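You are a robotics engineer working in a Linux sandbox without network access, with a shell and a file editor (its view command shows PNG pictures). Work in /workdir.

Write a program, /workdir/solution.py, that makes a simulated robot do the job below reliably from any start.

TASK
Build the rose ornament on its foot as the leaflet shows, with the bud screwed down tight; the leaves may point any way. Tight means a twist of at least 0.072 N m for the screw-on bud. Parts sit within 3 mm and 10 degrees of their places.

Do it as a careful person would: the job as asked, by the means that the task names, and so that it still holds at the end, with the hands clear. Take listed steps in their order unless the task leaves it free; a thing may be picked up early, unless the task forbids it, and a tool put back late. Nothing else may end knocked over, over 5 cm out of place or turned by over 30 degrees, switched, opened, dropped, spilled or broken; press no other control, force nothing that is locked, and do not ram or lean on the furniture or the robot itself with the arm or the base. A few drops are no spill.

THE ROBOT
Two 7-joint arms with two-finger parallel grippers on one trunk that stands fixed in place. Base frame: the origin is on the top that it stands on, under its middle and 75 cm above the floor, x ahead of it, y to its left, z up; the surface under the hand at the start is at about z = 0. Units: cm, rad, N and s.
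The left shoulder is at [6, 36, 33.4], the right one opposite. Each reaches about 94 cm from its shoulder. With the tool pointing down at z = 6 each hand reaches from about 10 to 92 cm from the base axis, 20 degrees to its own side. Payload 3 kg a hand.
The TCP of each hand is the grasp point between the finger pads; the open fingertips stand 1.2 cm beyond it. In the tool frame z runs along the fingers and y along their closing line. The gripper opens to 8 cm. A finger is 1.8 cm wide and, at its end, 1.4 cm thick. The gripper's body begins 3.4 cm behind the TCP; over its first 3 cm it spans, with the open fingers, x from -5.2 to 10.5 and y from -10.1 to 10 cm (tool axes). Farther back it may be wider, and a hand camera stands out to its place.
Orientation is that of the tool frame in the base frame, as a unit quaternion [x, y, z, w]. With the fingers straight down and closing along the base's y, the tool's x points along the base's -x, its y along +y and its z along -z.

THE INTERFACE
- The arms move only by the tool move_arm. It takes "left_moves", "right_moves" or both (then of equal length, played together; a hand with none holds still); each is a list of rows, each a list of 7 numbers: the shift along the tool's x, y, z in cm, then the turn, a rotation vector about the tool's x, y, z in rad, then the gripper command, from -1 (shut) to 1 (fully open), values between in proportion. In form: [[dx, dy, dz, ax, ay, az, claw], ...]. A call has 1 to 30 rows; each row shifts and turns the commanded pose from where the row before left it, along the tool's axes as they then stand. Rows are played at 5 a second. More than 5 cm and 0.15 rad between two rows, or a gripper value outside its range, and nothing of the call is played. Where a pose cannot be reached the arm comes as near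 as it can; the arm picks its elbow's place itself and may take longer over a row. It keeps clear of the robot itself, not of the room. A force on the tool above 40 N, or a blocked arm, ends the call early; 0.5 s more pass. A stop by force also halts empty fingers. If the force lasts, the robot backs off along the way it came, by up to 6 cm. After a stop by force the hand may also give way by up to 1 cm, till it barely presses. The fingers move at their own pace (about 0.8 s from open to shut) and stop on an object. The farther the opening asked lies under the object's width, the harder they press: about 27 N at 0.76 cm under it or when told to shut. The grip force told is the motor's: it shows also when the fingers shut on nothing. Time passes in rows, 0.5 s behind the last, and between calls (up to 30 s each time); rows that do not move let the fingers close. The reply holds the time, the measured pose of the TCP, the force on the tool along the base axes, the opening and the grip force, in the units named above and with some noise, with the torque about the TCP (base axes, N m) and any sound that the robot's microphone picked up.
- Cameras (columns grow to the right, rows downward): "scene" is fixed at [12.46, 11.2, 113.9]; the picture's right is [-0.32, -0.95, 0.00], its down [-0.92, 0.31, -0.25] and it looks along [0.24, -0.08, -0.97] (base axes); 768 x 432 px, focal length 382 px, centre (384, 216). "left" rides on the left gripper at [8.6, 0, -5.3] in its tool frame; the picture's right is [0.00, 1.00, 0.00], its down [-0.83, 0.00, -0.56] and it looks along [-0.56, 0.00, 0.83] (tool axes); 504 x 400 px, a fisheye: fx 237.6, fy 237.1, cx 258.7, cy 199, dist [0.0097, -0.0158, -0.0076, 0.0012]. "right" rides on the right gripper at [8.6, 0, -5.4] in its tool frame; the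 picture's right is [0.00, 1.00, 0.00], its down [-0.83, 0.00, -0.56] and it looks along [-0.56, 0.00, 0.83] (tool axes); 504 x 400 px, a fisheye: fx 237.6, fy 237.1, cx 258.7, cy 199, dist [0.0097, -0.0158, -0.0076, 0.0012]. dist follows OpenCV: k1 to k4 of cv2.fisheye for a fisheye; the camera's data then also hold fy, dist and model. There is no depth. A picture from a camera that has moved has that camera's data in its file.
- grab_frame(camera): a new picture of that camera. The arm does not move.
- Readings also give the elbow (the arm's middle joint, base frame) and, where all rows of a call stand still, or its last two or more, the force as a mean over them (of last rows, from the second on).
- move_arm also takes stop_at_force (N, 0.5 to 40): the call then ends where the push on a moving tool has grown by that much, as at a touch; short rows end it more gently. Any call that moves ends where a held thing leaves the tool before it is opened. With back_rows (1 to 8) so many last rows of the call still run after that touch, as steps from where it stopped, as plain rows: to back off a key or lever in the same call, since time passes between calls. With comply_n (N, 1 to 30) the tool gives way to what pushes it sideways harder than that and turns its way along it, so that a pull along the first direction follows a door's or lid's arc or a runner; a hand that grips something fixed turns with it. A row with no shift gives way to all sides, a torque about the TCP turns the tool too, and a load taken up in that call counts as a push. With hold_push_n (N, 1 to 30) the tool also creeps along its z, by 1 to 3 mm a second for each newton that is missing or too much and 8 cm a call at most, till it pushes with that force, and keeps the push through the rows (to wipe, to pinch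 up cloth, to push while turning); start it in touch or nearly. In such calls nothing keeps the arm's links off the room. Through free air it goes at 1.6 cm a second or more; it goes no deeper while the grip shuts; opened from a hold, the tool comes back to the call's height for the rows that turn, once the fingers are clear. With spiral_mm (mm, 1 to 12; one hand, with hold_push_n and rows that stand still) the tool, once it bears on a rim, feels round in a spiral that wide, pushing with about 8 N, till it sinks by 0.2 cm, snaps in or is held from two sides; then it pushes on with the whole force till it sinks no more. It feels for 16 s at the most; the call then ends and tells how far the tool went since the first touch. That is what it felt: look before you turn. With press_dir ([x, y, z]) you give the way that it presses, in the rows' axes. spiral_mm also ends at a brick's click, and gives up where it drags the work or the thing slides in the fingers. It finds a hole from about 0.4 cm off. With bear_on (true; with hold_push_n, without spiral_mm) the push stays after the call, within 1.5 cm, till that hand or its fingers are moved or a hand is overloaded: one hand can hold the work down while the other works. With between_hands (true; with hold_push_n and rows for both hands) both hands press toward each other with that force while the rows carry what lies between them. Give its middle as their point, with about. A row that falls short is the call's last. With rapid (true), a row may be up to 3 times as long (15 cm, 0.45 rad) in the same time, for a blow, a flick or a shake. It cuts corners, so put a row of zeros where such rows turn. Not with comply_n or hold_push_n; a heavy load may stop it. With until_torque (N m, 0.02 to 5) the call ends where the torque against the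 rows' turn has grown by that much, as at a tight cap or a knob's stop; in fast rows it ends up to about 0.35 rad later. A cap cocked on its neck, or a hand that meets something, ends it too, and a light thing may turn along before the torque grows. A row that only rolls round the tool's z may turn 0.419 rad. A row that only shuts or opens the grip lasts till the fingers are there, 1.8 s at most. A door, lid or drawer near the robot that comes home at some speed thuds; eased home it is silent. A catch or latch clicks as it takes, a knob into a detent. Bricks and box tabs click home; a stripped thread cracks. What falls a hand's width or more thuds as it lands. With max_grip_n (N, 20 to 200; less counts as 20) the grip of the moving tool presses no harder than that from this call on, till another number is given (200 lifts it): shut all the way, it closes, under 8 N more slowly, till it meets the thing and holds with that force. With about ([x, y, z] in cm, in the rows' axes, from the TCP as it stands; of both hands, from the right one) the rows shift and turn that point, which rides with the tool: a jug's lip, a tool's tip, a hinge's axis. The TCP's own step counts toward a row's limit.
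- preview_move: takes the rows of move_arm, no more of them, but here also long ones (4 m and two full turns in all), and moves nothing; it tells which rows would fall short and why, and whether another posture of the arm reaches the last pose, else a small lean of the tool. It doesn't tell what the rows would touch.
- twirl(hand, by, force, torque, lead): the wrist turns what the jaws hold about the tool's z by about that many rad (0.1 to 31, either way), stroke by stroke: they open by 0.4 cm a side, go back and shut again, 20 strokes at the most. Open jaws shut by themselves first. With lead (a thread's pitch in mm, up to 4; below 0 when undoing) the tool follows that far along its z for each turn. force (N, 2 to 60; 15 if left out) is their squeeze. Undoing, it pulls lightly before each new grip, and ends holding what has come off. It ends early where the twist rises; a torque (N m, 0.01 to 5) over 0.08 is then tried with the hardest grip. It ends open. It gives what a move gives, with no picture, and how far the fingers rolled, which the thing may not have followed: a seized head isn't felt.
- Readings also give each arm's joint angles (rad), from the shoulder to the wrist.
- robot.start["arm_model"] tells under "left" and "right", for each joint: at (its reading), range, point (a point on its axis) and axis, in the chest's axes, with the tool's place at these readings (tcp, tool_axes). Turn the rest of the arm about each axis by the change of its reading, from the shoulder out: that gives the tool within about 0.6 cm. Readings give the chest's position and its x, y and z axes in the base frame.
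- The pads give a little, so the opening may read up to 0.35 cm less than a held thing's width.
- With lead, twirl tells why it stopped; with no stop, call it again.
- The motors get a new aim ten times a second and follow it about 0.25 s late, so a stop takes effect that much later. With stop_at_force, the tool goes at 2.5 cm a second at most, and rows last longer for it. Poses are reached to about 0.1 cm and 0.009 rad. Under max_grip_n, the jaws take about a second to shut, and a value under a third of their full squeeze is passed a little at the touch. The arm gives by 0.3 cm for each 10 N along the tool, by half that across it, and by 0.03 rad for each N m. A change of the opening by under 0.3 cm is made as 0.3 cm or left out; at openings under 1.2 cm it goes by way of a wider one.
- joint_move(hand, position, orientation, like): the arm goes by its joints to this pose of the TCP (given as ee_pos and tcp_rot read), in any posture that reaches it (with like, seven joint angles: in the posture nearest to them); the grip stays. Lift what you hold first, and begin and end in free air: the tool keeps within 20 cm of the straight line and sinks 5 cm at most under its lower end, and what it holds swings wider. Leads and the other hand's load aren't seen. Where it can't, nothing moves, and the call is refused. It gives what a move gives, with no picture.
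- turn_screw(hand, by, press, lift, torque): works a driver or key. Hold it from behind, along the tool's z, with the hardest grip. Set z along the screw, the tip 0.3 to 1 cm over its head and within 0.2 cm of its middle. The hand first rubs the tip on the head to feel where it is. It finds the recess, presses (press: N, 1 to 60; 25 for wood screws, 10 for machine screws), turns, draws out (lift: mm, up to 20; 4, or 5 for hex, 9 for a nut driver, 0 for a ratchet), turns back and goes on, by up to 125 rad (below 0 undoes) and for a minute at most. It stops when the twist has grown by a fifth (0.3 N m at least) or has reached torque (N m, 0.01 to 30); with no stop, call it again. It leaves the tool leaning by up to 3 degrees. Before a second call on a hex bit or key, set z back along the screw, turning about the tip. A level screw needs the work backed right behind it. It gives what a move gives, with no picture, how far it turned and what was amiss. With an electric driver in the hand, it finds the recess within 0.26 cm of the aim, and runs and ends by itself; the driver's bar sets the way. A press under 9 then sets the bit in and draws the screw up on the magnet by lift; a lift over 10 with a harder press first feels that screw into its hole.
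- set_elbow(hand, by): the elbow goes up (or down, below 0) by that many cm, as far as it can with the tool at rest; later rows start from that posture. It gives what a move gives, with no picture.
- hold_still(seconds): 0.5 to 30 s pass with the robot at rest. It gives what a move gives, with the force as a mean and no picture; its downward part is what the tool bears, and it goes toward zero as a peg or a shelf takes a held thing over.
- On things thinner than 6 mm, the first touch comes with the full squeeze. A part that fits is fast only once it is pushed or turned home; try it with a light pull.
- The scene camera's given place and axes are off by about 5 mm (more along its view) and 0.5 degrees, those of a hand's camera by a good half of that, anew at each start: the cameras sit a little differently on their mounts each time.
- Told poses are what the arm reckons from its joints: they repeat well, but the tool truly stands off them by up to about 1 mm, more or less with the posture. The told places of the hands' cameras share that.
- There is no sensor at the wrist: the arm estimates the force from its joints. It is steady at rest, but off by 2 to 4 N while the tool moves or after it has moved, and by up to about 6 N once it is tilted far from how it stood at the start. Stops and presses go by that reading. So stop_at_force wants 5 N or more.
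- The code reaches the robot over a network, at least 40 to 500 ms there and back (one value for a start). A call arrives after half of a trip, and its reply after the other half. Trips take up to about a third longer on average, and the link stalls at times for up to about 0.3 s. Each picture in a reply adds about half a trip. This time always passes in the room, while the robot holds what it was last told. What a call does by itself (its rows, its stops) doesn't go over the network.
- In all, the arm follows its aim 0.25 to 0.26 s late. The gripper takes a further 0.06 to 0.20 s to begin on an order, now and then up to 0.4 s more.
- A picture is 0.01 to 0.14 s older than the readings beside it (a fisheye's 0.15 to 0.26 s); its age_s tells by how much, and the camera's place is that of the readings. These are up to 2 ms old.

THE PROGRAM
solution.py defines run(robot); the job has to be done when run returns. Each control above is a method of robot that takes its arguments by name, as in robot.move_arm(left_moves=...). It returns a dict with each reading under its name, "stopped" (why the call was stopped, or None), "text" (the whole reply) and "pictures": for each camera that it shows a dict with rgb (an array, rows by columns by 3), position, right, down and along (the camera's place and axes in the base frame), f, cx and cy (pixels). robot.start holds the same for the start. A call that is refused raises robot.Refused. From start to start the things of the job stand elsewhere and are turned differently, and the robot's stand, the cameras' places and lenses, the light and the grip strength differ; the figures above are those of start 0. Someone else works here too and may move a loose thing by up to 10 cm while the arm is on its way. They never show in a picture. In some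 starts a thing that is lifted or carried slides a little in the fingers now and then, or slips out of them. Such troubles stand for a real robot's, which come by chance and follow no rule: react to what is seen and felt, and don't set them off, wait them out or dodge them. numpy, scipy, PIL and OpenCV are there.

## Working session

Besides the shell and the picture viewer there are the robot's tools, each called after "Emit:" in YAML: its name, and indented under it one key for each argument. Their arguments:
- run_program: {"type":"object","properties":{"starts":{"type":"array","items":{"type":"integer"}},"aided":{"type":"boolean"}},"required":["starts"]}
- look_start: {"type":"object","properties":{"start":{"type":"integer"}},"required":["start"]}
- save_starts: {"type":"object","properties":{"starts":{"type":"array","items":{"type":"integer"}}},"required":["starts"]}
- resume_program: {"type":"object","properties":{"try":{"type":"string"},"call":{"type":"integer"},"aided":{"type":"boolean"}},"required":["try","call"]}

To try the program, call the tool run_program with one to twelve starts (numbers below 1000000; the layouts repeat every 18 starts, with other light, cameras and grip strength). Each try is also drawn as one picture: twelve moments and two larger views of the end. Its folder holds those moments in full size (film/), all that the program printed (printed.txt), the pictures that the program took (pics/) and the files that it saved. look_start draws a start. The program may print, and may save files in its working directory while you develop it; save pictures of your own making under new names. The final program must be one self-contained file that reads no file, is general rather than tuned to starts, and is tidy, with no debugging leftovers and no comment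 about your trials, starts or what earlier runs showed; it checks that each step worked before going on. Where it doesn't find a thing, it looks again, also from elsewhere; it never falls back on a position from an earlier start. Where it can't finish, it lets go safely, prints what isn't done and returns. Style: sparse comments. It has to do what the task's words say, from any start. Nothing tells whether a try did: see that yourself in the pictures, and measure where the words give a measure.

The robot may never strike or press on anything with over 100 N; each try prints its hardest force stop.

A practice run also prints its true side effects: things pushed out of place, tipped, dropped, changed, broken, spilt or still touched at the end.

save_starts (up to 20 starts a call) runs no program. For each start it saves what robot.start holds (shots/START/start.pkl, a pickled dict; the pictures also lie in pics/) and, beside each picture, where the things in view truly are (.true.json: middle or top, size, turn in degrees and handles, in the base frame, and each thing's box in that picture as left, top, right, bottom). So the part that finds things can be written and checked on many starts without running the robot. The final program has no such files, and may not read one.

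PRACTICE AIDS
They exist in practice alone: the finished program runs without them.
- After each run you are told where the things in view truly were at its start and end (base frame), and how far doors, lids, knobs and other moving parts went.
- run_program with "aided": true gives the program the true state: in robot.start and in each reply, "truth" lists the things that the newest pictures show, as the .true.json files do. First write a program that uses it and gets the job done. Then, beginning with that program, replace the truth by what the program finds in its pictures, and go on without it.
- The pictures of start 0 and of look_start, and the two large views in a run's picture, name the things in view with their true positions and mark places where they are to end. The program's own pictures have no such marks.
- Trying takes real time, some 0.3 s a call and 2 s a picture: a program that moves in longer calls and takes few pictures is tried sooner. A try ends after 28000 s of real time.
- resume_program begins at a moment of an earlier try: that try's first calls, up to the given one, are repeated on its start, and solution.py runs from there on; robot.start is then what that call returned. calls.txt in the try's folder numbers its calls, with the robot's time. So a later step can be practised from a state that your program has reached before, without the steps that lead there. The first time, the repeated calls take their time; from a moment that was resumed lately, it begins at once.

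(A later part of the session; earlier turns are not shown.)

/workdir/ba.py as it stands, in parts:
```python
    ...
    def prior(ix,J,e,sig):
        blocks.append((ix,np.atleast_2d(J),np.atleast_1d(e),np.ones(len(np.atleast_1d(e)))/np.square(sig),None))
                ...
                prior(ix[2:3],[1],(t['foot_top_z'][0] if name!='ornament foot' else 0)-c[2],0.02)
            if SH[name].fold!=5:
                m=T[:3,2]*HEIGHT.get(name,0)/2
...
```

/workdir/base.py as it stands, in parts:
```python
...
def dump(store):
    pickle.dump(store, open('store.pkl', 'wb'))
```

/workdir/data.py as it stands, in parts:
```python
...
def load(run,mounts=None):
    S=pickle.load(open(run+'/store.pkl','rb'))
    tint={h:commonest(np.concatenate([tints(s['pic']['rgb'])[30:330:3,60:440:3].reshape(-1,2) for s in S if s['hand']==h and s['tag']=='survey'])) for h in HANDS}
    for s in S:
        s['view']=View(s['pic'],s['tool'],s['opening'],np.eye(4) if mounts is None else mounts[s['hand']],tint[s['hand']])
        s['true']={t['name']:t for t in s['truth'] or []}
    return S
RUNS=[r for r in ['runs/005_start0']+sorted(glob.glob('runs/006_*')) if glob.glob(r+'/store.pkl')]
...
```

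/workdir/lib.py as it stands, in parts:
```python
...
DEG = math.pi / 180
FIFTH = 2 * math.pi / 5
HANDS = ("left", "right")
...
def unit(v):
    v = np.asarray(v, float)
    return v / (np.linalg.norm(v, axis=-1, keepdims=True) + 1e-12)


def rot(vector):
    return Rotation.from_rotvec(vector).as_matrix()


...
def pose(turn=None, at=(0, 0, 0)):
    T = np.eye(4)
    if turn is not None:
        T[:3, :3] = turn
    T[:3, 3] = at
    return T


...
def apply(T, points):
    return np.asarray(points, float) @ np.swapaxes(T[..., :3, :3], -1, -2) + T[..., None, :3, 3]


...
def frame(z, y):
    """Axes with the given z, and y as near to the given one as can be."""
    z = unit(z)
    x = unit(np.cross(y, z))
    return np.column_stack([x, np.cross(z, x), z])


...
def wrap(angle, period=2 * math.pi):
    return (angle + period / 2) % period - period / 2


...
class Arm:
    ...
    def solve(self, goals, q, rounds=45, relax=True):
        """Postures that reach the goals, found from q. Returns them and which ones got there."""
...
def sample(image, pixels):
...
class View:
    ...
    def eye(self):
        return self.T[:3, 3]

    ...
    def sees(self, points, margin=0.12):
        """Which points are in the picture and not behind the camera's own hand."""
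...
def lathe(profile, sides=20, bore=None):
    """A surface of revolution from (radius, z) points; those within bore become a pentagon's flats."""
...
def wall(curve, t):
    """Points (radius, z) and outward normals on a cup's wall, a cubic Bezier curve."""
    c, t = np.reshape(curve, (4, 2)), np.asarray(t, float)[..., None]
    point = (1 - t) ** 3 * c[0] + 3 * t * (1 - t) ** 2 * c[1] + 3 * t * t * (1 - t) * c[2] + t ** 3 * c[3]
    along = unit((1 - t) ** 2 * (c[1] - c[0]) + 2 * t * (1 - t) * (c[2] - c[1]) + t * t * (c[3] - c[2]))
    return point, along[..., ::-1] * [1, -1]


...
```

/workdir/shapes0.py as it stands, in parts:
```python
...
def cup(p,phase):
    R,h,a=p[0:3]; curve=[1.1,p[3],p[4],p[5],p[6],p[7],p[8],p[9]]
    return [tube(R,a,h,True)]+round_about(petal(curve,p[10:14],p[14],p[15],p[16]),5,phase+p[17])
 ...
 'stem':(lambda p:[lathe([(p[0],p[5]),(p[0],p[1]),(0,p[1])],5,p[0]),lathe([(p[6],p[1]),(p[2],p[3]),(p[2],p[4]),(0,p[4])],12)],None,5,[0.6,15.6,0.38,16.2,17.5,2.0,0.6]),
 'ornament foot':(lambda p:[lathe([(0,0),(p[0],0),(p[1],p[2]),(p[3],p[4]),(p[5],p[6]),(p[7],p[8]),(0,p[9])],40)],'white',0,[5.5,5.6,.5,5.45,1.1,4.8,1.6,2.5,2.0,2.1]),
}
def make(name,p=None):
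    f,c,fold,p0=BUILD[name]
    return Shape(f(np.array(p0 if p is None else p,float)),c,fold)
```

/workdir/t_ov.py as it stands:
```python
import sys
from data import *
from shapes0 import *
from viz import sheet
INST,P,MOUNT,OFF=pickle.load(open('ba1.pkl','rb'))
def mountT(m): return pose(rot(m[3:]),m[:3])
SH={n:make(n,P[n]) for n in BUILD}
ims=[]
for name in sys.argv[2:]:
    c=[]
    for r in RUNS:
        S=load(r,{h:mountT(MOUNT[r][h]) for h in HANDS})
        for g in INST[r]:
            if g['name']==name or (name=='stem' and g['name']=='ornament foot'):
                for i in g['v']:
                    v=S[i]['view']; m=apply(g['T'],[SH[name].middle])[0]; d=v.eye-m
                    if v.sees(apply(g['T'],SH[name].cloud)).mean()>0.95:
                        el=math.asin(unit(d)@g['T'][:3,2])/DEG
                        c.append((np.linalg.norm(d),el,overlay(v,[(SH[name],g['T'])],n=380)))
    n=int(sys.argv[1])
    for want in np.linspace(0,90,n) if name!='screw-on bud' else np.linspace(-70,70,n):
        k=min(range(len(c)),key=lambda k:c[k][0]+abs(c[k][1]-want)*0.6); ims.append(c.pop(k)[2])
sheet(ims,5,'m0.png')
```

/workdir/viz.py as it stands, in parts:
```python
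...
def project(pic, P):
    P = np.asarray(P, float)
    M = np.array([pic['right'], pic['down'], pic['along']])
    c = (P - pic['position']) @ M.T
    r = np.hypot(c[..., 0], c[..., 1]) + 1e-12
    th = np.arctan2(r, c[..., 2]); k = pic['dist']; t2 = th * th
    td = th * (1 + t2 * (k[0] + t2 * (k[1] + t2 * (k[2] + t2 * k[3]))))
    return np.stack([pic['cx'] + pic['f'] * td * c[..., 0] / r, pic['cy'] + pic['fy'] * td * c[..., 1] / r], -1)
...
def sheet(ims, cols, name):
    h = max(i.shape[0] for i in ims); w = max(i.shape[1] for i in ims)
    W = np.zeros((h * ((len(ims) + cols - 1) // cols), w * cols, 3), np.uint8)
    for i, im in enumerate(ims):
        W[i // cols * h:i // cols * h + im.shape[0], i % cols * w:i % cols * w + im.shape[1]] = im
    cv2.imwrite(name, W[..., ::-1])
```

View /workdir/m0.png

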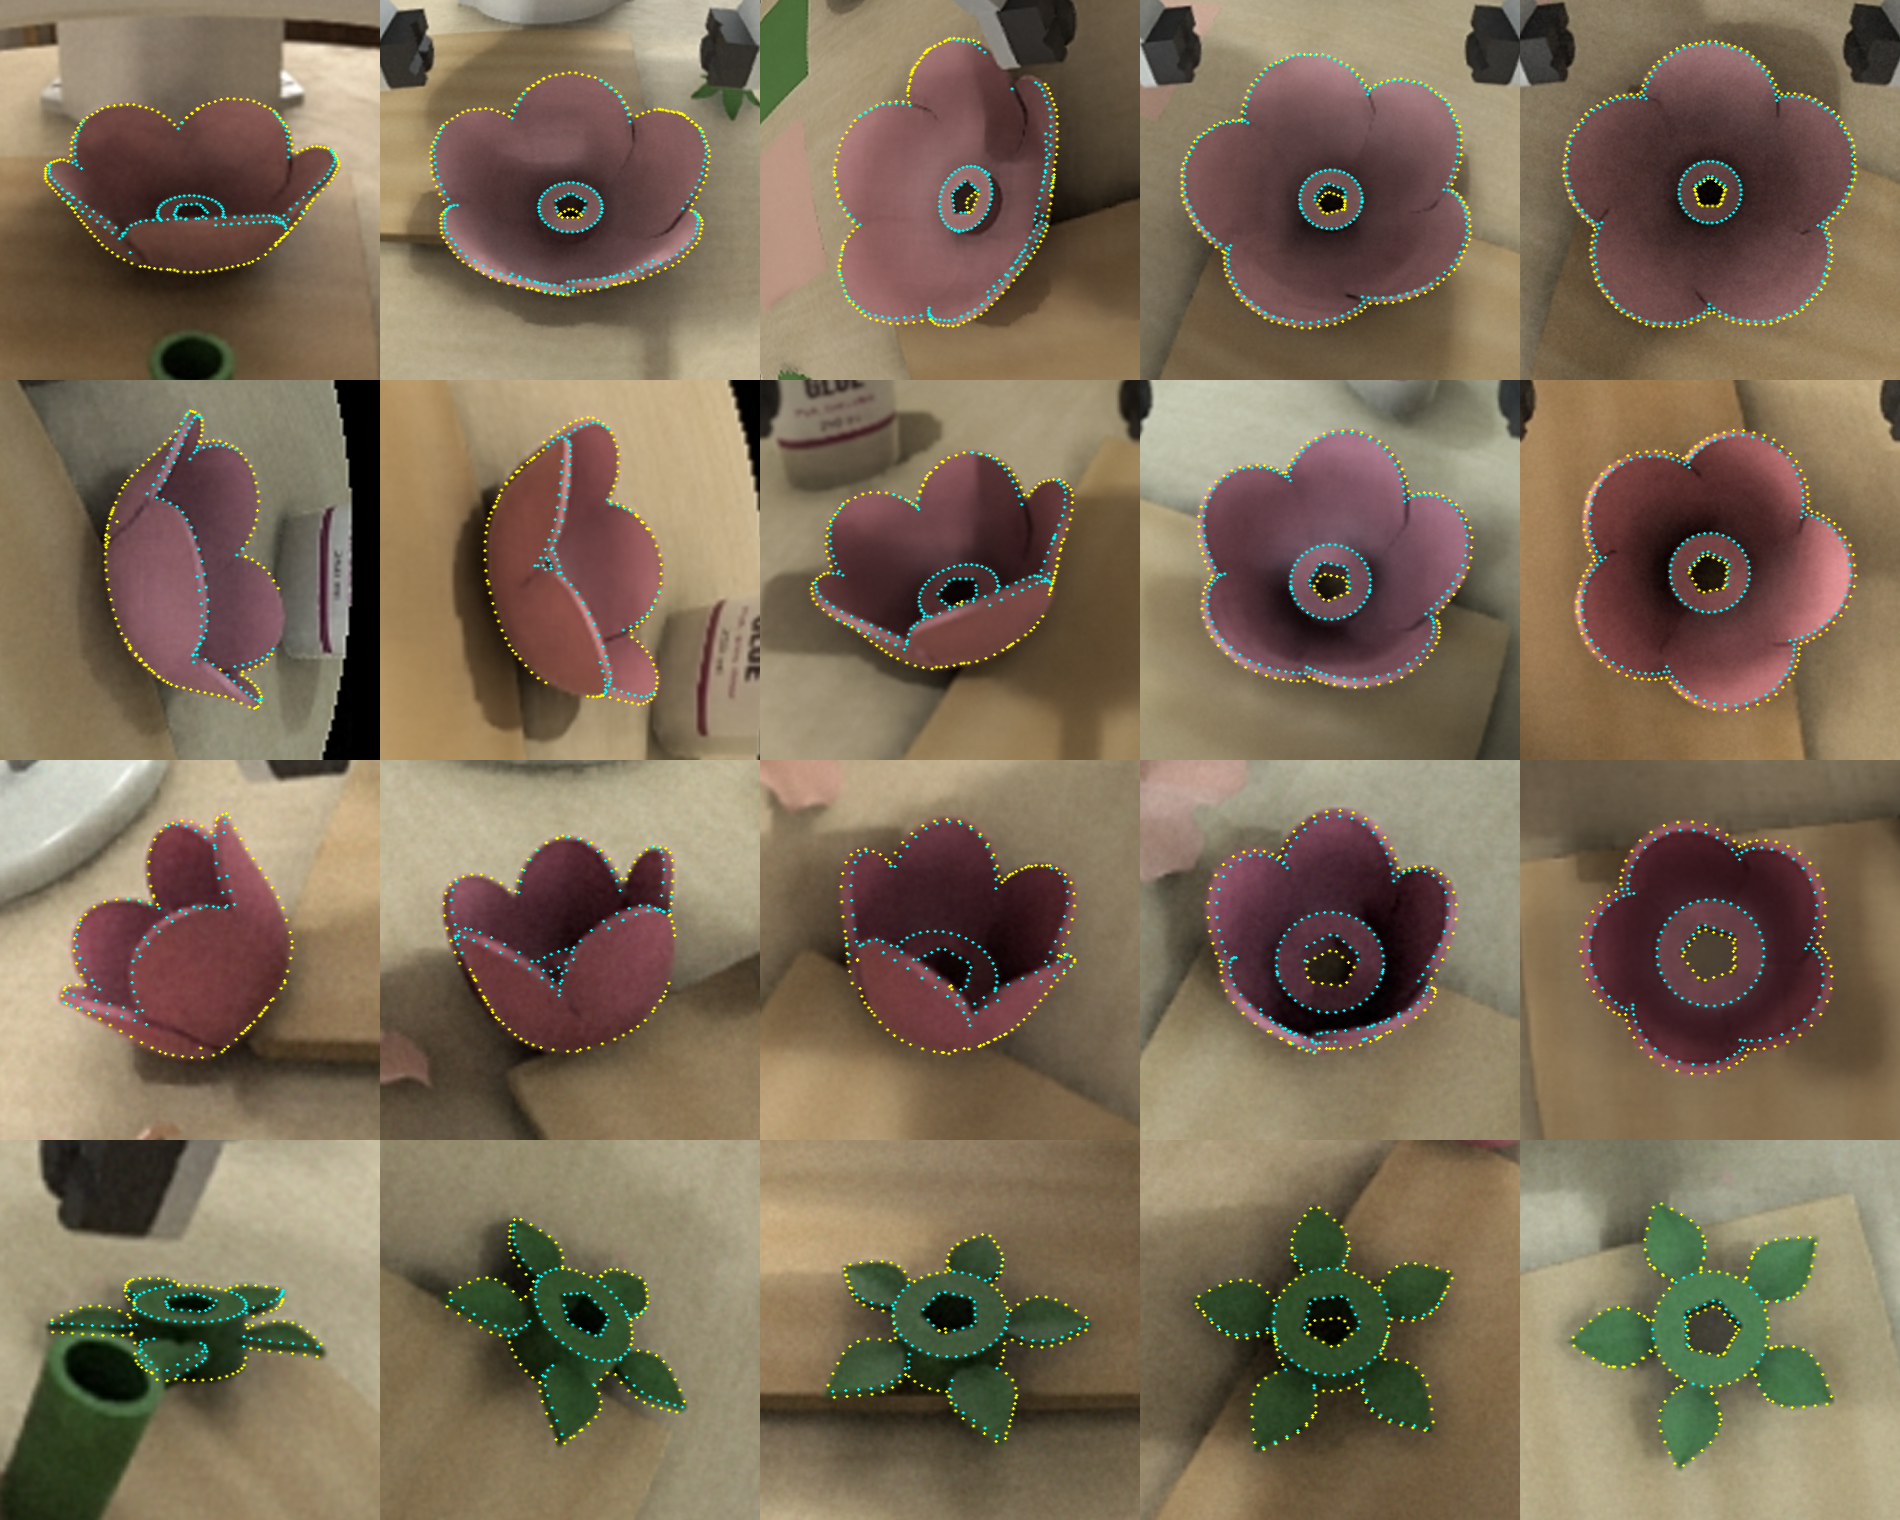

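```bash
cd /workdir && python3 t_ov.py 5 "leaf collar" "screw-on bud" "ornament foot"
```

```text
(no output)
```

View /workdir/m0.png

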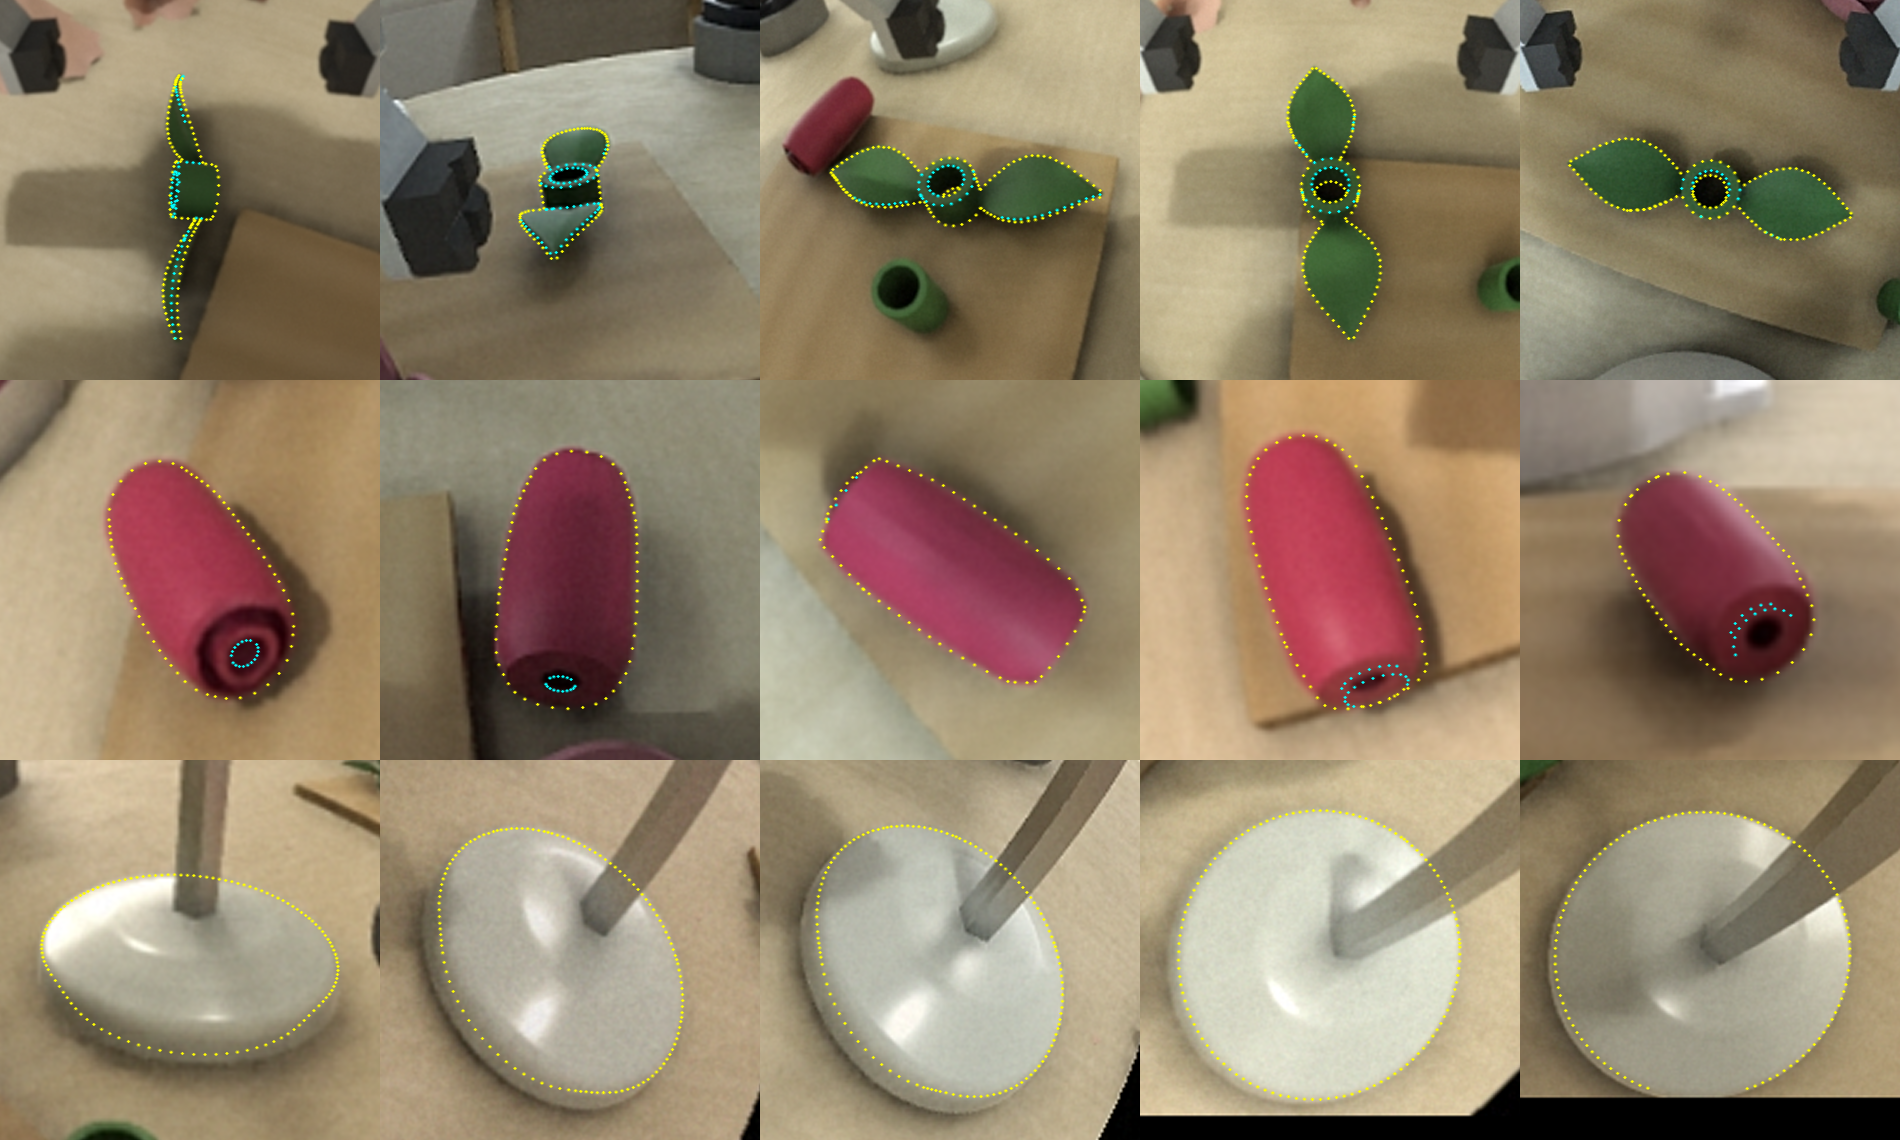

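```bash
cd /workdir && cat > t_bud0.py <<'E'
from data import *
from shapes0 import *
from viz import sheet
INST,P,MOUNT,OFF=pickle.load(open('ba1.pkl','rb'))
def mountT(m): return pose(rot(m[3:]),m[:3])
ims=[]
for r in RUNS:
    S=load(r,{h:mountT(MOUNT[r][h]) for h in HANDS})
    for g in INST[r]:
        if g['name']=='screw-on bud':
            T=g['T']
            for z,sgn in ((0,-1),(6.1,1)):
                c=apply(T,[[0,0,z]])[0]; n=T[:3,2]*sgn
                vs=[S[i]['view'] for i in g['v'] if S[i]['view'].sees([c])[0]]
                vs.sort(key=lambda v:-(unit(v.eye-c)@n)/np.linalg.norm(v.eye-c)**1.5)
                for v in vs[:2]:
                    F=frame(n,-Z); gg=np.linspace(-1.6,1.6,150)
                    pts=c+gg[None,:,None]*F[:,0]+gg[:,None,None]*F[:,1]
                    im=sample(v.rgb,v.project(pts)); im=np.clip(im*1.5,0,255).astype(np.uint8)
                    cv2.putText(im,'%s %d %.2f %d'%(r[-2:],sgn,unit(v.eye-c)@n,np.linalg.norm(v.eye-c)),(2,12),0,0.45,(0,255,255),1)
                    ims.append(im)
sheet(ims,12,'m0.png')
E
python3 t_bud0.py
```

```text
(no output)
```

View /workdir/m0.png

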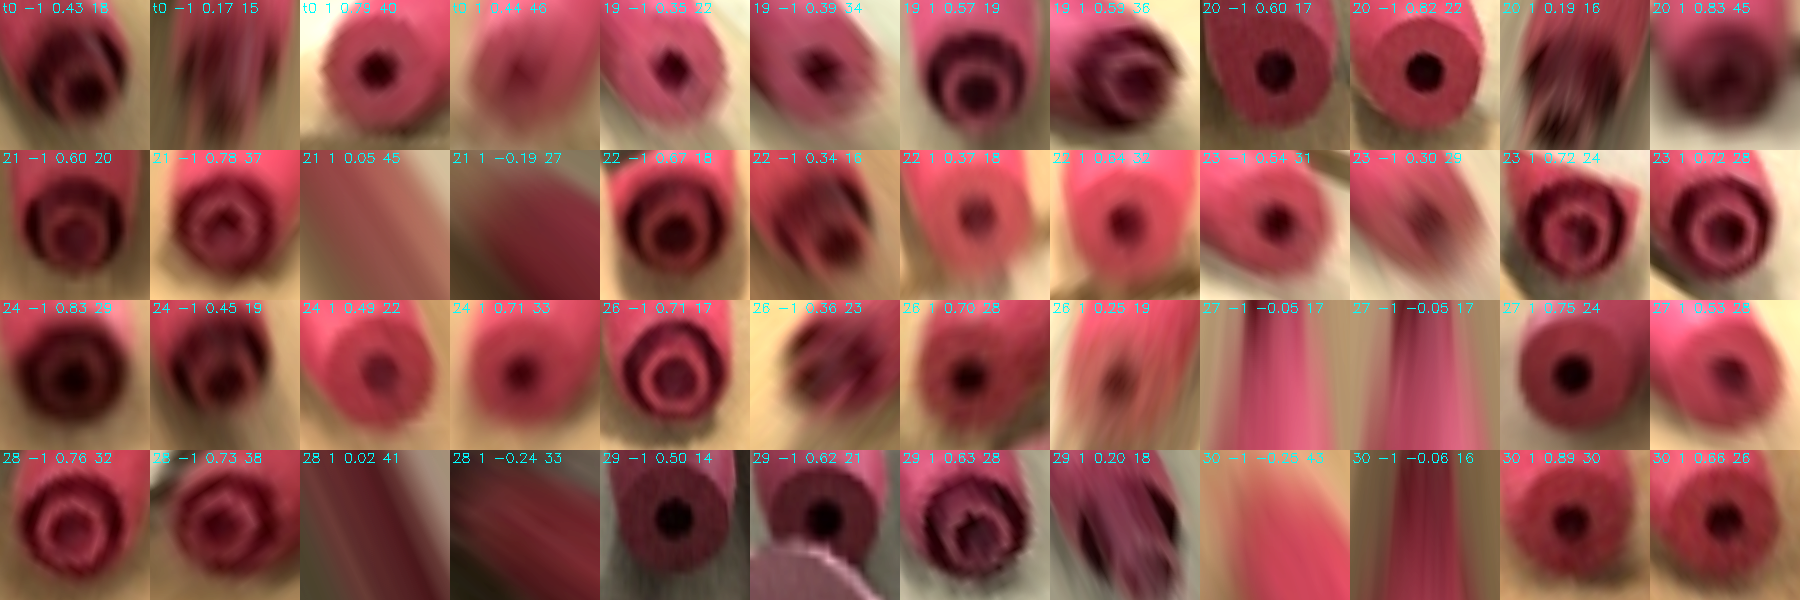

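```bash
cd /workdir && python3 - <<'E'
import pickle
from data import *
s=open('shapes0.py').read()
i=s.index(" 'screw-on bud'"); j=s.index(" 'stem'")
s=s[:i]+" 'screw-on bud':(lambda p:[lathe([(0,1.0),(p[9],1.0),(p[9],0),(p[0],0),(p[1],.5),(p[2],1.2),(p[3],2.2),(p[4],3.4),(p[5],4.6),(p[6],p[7]),(p[10],p[7]),(p[10],p[8]),(0,p[8])])],'crimson',0,[1.25,1.44,1.57,1.6,1.57,1.47,1.15,5.9,6.2,0.36,0.6]),\n"+s[j:]
i=s.index(" 'ornament foot'"); j=s.index("}\ndef make")
s=s[:i]+" 'ornament foot':(lambda p:[lathe([(p[0],0),(p[0],p[1]),(p[2],p[3]),(p[4],p[5]),(2.5,p[6]),(0,p[7])],40)],'white',0,[5.6,0.8,5.35,1.3,4.8,1.55,1.9,2.0]),\n"+s[j:]
open('shapes0.py','w').write(s)
INST,P,MOUNT,OFF=pickle.load(open('ba1.pkl','rb'))
for r in RUNS:
    if r[-2:] in ('t0','21','22','24','26','27','28','30'):
        for g in INST[r]:
            if g['name']=='screw-on bud': g['T']=g['T']@pose(rot(math.pi*X),[0,0,6.2])
pickle.dump((INST,P,MOUNT,OFF),open('ba1.pkl','wb'))
E
python3 ba.py ba1.pkl "(5,3,3,3,2,2,2)" "screw-on bud" "ornament foot" | tail -13; python3 t_ov.py 5 "screw-on bud" "ornament foot" stem
```

```text
2 2740 4 {'orname': np.float64(0.3), 'stem': np.float64(0.44), 'long s': np.float64(0.32), 'leaf c': np.float64(0.35), 'short ': np.float64(0.37), 'sepal ': np.float64(0.31), 'large ': np.float64(0.38), 'medium': np.float64(0.38), 'small ': np.float64(0.39), 'screw-': np.float64(0.35)}
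long stem sleeve [1.14 0.85 3.95] [2.29 2.29 3.95]
short stem sleeve [1.14 0.84 2.46] [2.29 2.29 2.46]
leaf collar [ 1.3   0.84  1.75  6.79  0.09  0.84  1.4   1.63  1.5   1.1   0.54  0.51  1.55  1.94  1.59 -0.03  0.23] [13.58  3.26  1.98]
sepal star [ 1.56  0.66  1.57  3.96 -0.12  0.54  0.84  0.78  0.43  0.97  1.27  1.14 -0.04  0.26 -0.  ] [7.18 7.55 1.57]
large petal cup [ 1.46  1.17  0.66  0.16  5.21 -0.19  4.54  2.98  6.03  4.47  0.97  0.89  0.79  0.7   0.06  0.15  0.24 -0.  ] [11.78 11.95  4.56]
medium petal cup [ 1.47  1.19  0.66  0.07  4.06  0.15  3.18  2.65  4.42  4.36  0.97  0.9   0.79  0.7  -0.03  0.14  0.25 -0.  ] [8.74 8.83 4.49]
small petal cup [ 1.47  1.19  0.67 -0.12  2.9   0.33  2.26  2.24  2.91  4.05  0.97  0.89  0.79  0.69 -0.06  0.14  0.24  0.  ] [5.93 5.93 4.32]
screw-on bud [1.19 1.45 1.54 1.59 1.62 1.6  1.29 6.   6.28 0.31 0.72] [3.24 3.24 6.28]
stem [ 0.63 15.64  0.34 16.45 17.44  2.    0.61] [ 1.42  1.49 15.44]
ornament foot [5.55 0.66 5.33 1.48 4.78 1.8  1.9  2.  ] [11.09 11.09  2.  ]
off [0.25 0.23 0.18 0.32 0.25 0.26]
mount mean [ 0.35 -0.06 -0.03 -1.56  0.65  0.48] std [2.   1.27 3.91 2.89 3.06 3.23]
```

View /workdir/m0.png

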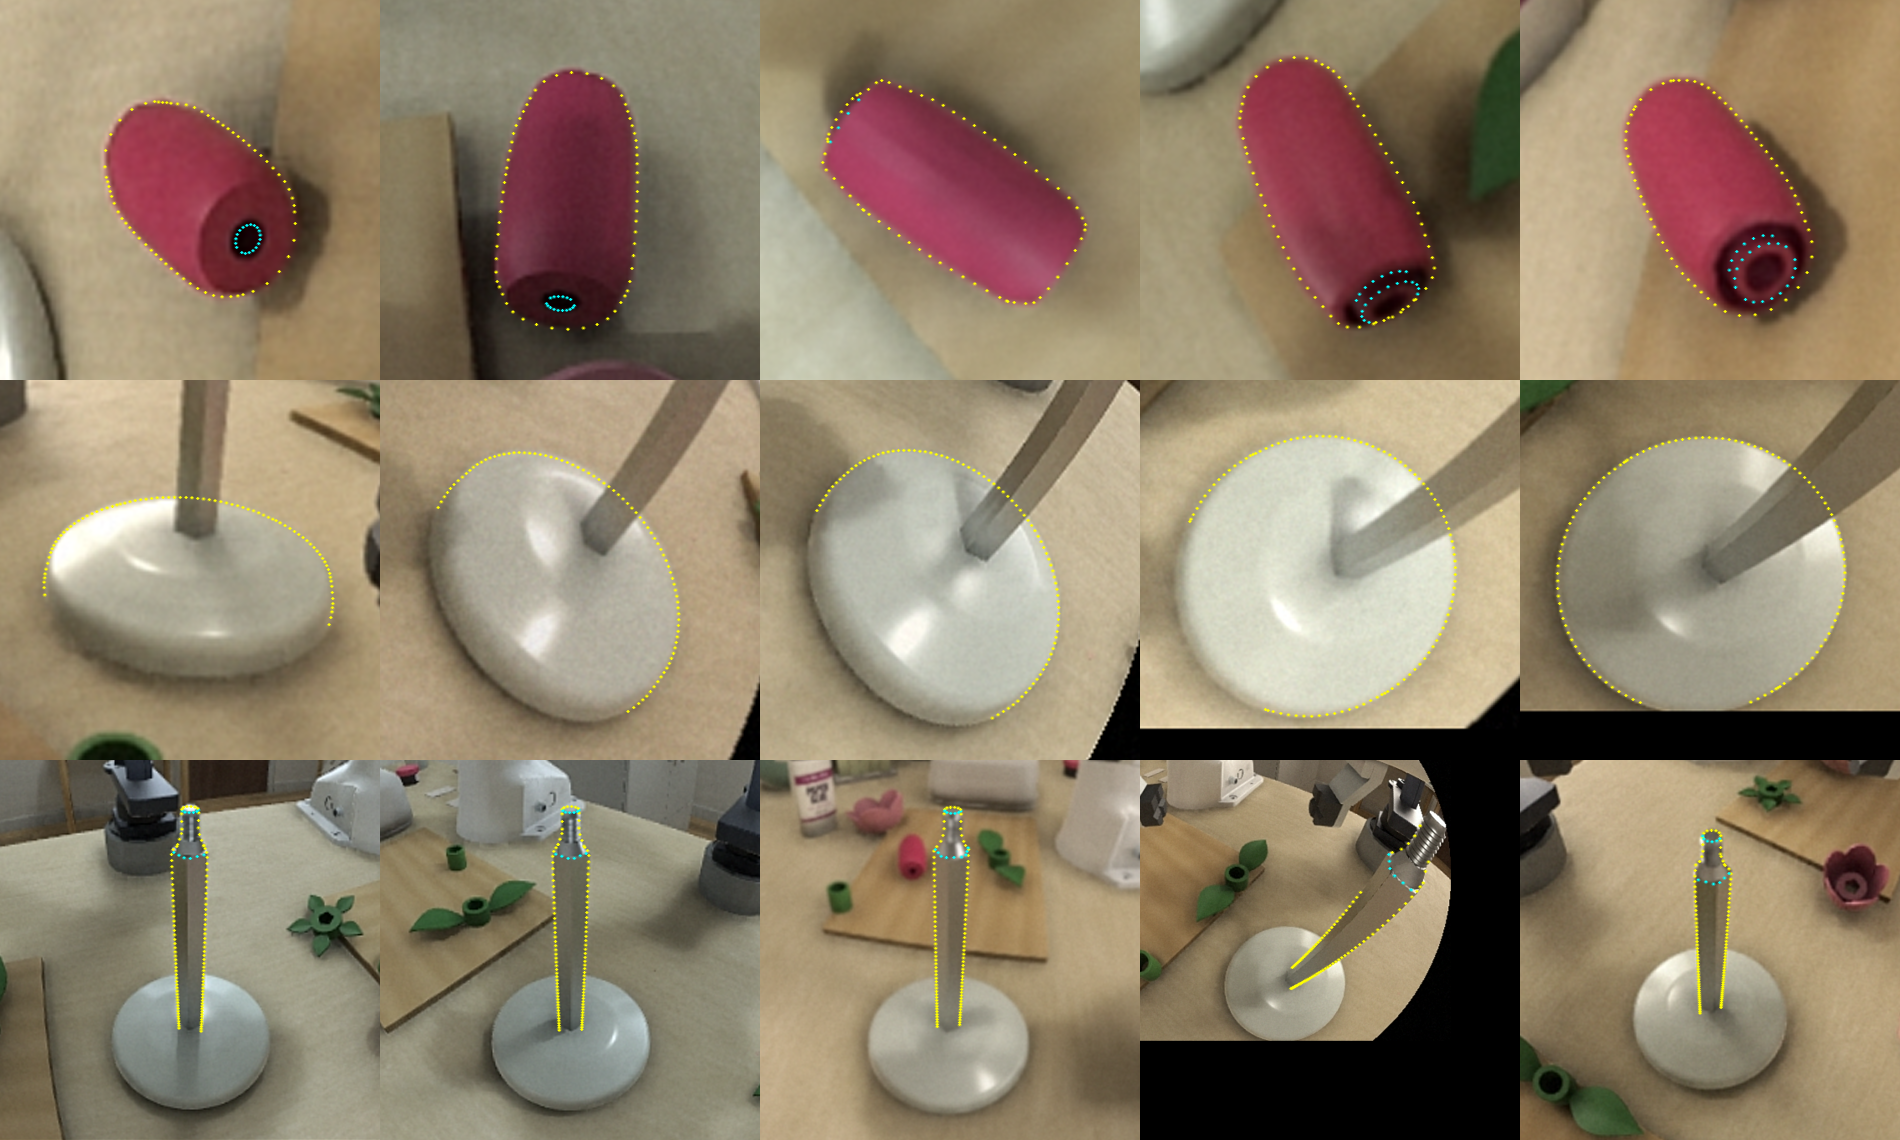

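```bash
cd /workdir && cat > t_yaw.py <<'E'
from data import *
INST,P,MOUNT,OFF=pickle.load(open('ba1.pkl','rb'))
def mountT(m): return pose(rot(m[3:]),m[:3])
YAWS=np.arange(72)*DEG
def facet_votes(view,foot,low=9,high=15.2,R=0.78):
    axis=foot+np.arange(low,high,0.1)[:,None]*Z
    axis=axis[view.sees(axis,0.9)]
    if len(axis)<20: return np.zeros(72)
    to=(view.eye-foot)*[1,1,0]; far=np.linalg.norm(to); to=to/far; side=np.cross(Z,to)
    u=np.arange(-60,61)*0.025
    strip=np.log(sample(view.smooth,view.project(axis[:,None]+u[:,None]*side))+10)
    slope=np.gradient(strip,axis=1)
    slope=np.mean([np.linalg.norm(np.median(c,0),axis=-1) for c in np.array_split(slope,len(axis)//15)],0)
    slope=np.sqrt(slope); slope-=ndimage.gaussian_filter1d(slope,8)
    a=YAWS[:,None]+np.arange(5)*FIFTH-math.atan2(to[1],to[0])
    at=R*np.sin(a)*far/(far-R*np.cos(a))
    seen=far*np.cos(np.maximum(np.abs(wrap(a))-FIFTH/2,0))>R*math.cos(FIFTH/2)
    return np.max([(np.interp(at+d,u,slope)*seen).sum(1)-0.0*abs(d) for d in u[56:65]],0)
for r in RUNS:
    S=load(r,{h:mountT(MOUNT[r][h]) for h in HANDS})
    g=INST[r][0]; foot=g['T'][:3,3]; t=g['t']
    close=[s['view'] for s in S if s['tag']=='ornament foot']
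    rest=[S[i]['view'] for i in g['v'] if S[i]['tag']!='ornament foot' and np.linalg.norm(S[i]['view'].eye-foot-12*Z)<30]
    f=lambda vs:(sum(facet_votes(v,foot) for v in vs)+np.zeros(72))
    d=lambda sc:int(round((sc.argmax()-t['yaw'])%72))
    print(r,round((math.atan2(g['T'][1,0],g['T'][0,0])/DEG-t['yaw'])%72,1),'each',[d(f([v])) for v in close],'close',d(f(close)),'rest',len(rest),d(f(rest)), (foot[:2]-t['centre'][:2]).round(2))
E
python3 t_yaw.py
```

```text
runs/005_start0 18.1 each [] close 1 rest 9 1 [-0.06  0.03]
runs/006_start19 63.1 each [3, 20, 8] close 18 rest 7 15 [ 0.01 -0.02]
runs/006_start20 18.8 each [5, 23, 10] close 21 rest 7 20 [ 0.05 -0.04]
runs/006_start21 53.7 each [21, 16, 19] close 16 rest 8 23 [-0.   -0.03]
runs/006_start22 43.9 each [15, 20, 12] close 19 rest 7 20 [ 0.06 -0.06]
runs/006_start23 16.9 each [23, 10, 22] close 23 rest 6 62 [ 0.06 -0.06]
runs/006_start24 72.0 each [3, 18, 7] close 20 rest 10 16 [ 0.02 -0.02]
runs/006_start26 50.7 each [16, 15, 39] close 15 rest 11 21 [0.06 0.01]
runs/006_start27 53.4 each [21, 38, 18] close 21 rest 8 47 [ 0.01 -0.02]
runs/006_start28 17.8 each [23, 18, 15] close 17 rest 7 16 [0.02 0.03]
runs/006_start29 17.3 each [17, 18, 14] close 17 rest 13 17 [0.03 0.04]
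runs/006_start30 17.7 each [19, 19, 12] close 18 rest 9 2 [0.02 0.06]
```

```bash
cd /workdir && python3 - <<'E'
import pickle
from data import *
INST,P,MOUNT,OFF=pickle.load(open('ba1.pkl','rb'))
for r in RUNS:
    for g in INST[r]:
        if g['name']=='ornament foot': g['T'][:3,:3]=rot((g['t']['yaw']+18)*DEG*Z)
pickle.dump((INST,P,MOUNT,OFF),open('ba1.pkl','wb'))
s=open('ba.py').read()
s=s.replace("            if SH[name].fold!=5:","            if name=='ornament foot': prior(ix[5:],[1],wrap((t['yaw']+18)*DEG-math.atan2(T[1,0],T[0,0])),0.005)\n            if SH[name].fold!=5:")
open('ba.py','w').write(s)
E
python3 ba.py ba1.pkl "(3,2,2,2)" | tail -4
cat > t_yaw.py <<'E'
from data import *
import sys
INST,P,MOUNT,OFF=pickle.load(open('ba1.pkl','rb'))
def mountT(m): return pose(rot(m[3:]),m[:3])
YAWS=np.arange(72)*DEG
def facet_votes(view,foot,low=9,high=15.2,R=0.78,blur=1.0,floor=0.02):
    to=(view.eye-foot)*[1,1,0]; far=np.linalg.norm(to); to=to/far; side=np.cross(Z,to)
    u=np.arange(-44,45)*0.025
    a=YAWS[:,None]+np.arange(5)*FIFTH-math.atan2(to[1],to[0])
    at=R*np.sin(a)*far/(far-R*np.cos(a))
    seen=far*np.cos(np.maximum(np.abs(wrap(a))-FIFTH/2,0))>R*math.cos(FIFTH/2)
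    shifts=np.arange(-6,7)*0.02
    votes=np.zeros((len(shifts),72))
    for z in np.arange(high,low+1,-2):
        axis=foot+np.arange(z-2,z,0.1)[:,None]*Z
        if not view.sees(axis,0.9).all(): continue
        strip=np.log(sample(view.smooth,view.project(axis[:,None]+u[:,None]*side))+20)
        slope=np.median(np.gradient(strip,axis=1),0)
        width=blur*np.linalg.norm(axis[10]-view.eye)/view.focal[0]
        B=np.exp(-0.5*((u-(at+shifts[:,None,None])[...,None])/width)**2)*seen[...,None]
        B=np.concatenate([B,np.broadcast_to([u<-0.7,np.abs(u)<0.7,u>0.7],B.shape[:2]+(3,len(u)))],2)
        b=B@slope
        explained=(b*np.linalg.solve(B@np.swapaxes(B,2,3)+0.05*np.eye(8),b)).sum((2,3))
        total=(slope**2).sum()
        votes-=np.log(total*(1+floor)-explained)
    return votes.max(0)
D=[]
for r in RUNS:
    S=load(r,{h:mountT(MOUNT[r][h]) for h in HANDS})
    g=INST[r][0]; foot=g['T'][:3,3]; t=g['t']
    close=[s['view'] for s in S if s['tag']=='ornament foot']
    rest=[S[i]['view'] for i in g['v'] if S[i]['tag']!='ornament foot' and np.linalg.norm(S[i]['view'].eye-foot-12*Z)<30]
    D.append((foot,t,close,rest))
for kw in [{},dict(blur=0.85),dict(blur=1.2),dict(R=0.76),dict(R=0.8),dict(floor=0.005),dict(low=5)]:
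    E=[]
    for foot,t,close,rest in D[1:]:
        f=lambda vs:(sum(facet_votes(v,foot,**kw) for v in vs)+np.zeros(72))
        d=lambda sc:int(round((sc.argmax()-t['yaw']-18+36)%72-36))
        E.append([d(f([v])) for v in close]+[d(f(close)),d(f(rest))])
    E=np.array(E); print(kw,'each',sorted(np.abs(E[:,:3].ravel()).tolist())[16::2],'close',E[:,3],'rest',E[:,4])
E
python3 t_yaw.py
```

```text
stem [ 0.64 15.63  0.34 16.46 17.44  2.    0.62] [ 1.42  1.5  15.44]
ornament foot [5.56 0.58 5.33 1.46 4.69 1.84 1.9  2.  ] [11.11 11.11  2.  ]
off [0.24 0.22 0.18 0.32 0.24 0.22]
mount mean [ 0.38 -0.04  0.   -1.48  0.58  0.5 ] std [2.01 1.27 3.91 2.92 3.03 3.13]
{} each [1, 1, 1, 1, 1, 1, 2, 3, 3] close [-1  0  0  1  0  0 -2  0  0 -1  0] rest [  1   1   5   2 -28  -9  10   3   2  -2 -16]
{'blur': 0.85} each [1, 1, 1, 1, 1, 2, 2, 3, 22] close [-1  0  0  1  1  0 -2  0  0 -1  0] rest [  1   1   5   2 -28 -11  10   3   2  -1 -16]
{'blur': 1.2} each [1, 1, 1, 1, 1, 1, 2, 3, 4] close [-1  1  0  1 -1  0 -2  0  0 -1  0] rest [  1   1   5   2 -28  -5  -2   3   2  -2 -16]
{'R': 0.76} each [2, 2, 2, 3, 3, 3, 4, 4, 5] close [-1  2  1 -1  0 -1 -1 -1  0 -2  0] rest [  3  -1   5   2 -28  -8  -4   2   5  -7 -16]
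{'R': 0.8} each [2, 2, 3, 3, 3, 3, 4, 5, 20] close [-1 -1 -2  1  0  1 -2  0 -1 -3 -1] rest [ -2   3   5   2 -28 -11   7   3  -1   0 -16]
{'floor': 0.005} each [1, 1, 1, 1, 1, 1, 2, 3, 3] close [-1  0  0  1  0  0 -2  0  0 -1  0] rest [  2   1   5   2 -28  -9  10   3   2  -2 -16]
{'low': 5} each [1, 1, 1, 1, 1, 2, 2, 2, 3] close [-1  0 -1  1  0  0 -1  0  0 -1 -1] rest [ 0  0  5 -3  1 -8 -1  3  1 -1 -2]
```

```bash
cd /workdir && python3 - <<'E'
s=open('shapes0.py').read()
s=s.replace("curve=[1.1,p[3],","curve=[1.1,0.15,")
open('shapes0.py','w').write(s)
E
python3 ba.py ba1.pkl "(3,2,2,2)" | tail -13; python3 - <<'E'
import pickle,numpy as np
from lib import *
INST,P,MOUNT,OFF=pickle.load(open('/workdir/ba1.pkl','rb'))
print(MOUNT['runs/005_start0'])
for n in P:
    if 'cup' in n:
        p=P[n]; c=[1.1,.15,*p[4:10]]
        t=np.array([.2,.3,.4,.5,.6,.7,.8,.9,1]); pt,nr=wall(c,t)
        print(n,pt.round(2).tolist(),(np.arctan2(-nr[:,1],nr[:,0])/DEG).round())
E
```

```text
2 2740 4 {'orname': np.float64(0.28), 'stem': np.float64(0.3), 'long s': np.float64(0.32), 'leaf c': np.float64(0.34), 'short ': np.float64(0.37), 'sepal ': np.float64(0.31), 'large ': np.float64(0.38), 'medium': np.float64(0.38), 'small ': np.float64(0.4), 'screw-': np.float64(0.35)}
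long stem sleeve [1.14 0.85 3.95] [2.29 2.29 3.95]
short stem sleeve [1.14 0.84 2.46] [2.29 2.29 2.46]
leaf collar [ 1.3   0.84  1.75  6.79  0.09  0.84  1.4   1.63  1.5   1.1   0.54  0.51  1.54  1.94  1.59 -0.03  0.23] [13.58  3.26  1.98]
sepal star [ 1.56  0.66  1.57  3.95 -0.13  0.54  0.83  0.78  0.43  0.98  1.27  1.15 -0.05  0.26 -0.  ] [7.17 7.53 1.57]
large petal cup [ 1.46  1.17  0.66  0.17  5.2  -0.18  4.55  2.96  6.03  4.47  0.97  0.89  0.79  0.7   0.07  0.15  0.24 -0.  ] [11.78 11.95  4.56]
medium petal cup [ 1.47  1.19  0.66  0.1   4.03  0.04  3.18  2.66  4.42  4.36  0.97  0.9   0.79  0.7  -0.03  0.14  0.25 -0.  ] [8.74 8.83 4.43]
small petal cup [ 1.47  1.19  0.67 -0.05  2.82 -0.04  2.28  2.28  2.91  4.05  0.97  0.89  0.8   0.7  -0.06  0.14  0.24  0.  ] [5.93 5.93 4.09]
screw-on bud [1.19 1.45 1.53 1.59 1.62 1.6  1.29 6.   6.28 0.31 0.72] [3.24 3.24 6.28]
stem [ 0.64 15.63  0.35 16.44 17.44  2.    0.63] [ 1.42  1.5  15.44]
ornament foot [5.56 0.55 5.34 1.46 4.64 1.86 1.9  2.  ] [11.12 11.12  2.  ]
off [0.24 0.22 0.18 0.32 0.24 0.22]
mount mean [ 0.38 -0.04 -0.01 -1.48  0.58  0.51] std [2.01 1.27 3.91 2.92 3.04 3.13]
{'left': array([-0.12229698, -0.13286456, -0.91177412, -0.0029244 ,  0.00806248,
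       -0.00401907]), 'right': array([ 2.78293990e-02,  4.27733053e-02,  2.98578615e-01, -1.05909459e-03,
       -4.43119682e-05, -2.08604396e-03])}
large petal cup [[3.05, 0.33], [3.69, 0.65], [4.18, 1.09], [4.55, 1.62], [4.84, 2.2], [5.09, 2.81], [5.34, 3.41], [5.64, 3.98], [6.03, 4.47]] [71. 55. 41. 30. 24. 22. 25. 32. 44.]
medium petal cup [[2.45, 0.38], [2.88, 0.69], [3.18, 1.1], [3.39, 1.58], [3.56, 2.11], [3.71, 2.68], [3.88, 3.26], [4.1, 3.83], [4.42, 4.36]] [63. 45. 30. 20. 15. 15. 18. 25. 36.]
small petal cup [[1.89, 0.31], [2.13, 0.58], [2.3, 0.93], [2.41, 1.37], [2.49, 1.86], [2.57, 2.39], [2.64, 2.95], [2.75, 3.51], [2.91, 4.05]] [54. 33. 19. 12.  8.  7.  9. 13. 20.]
```

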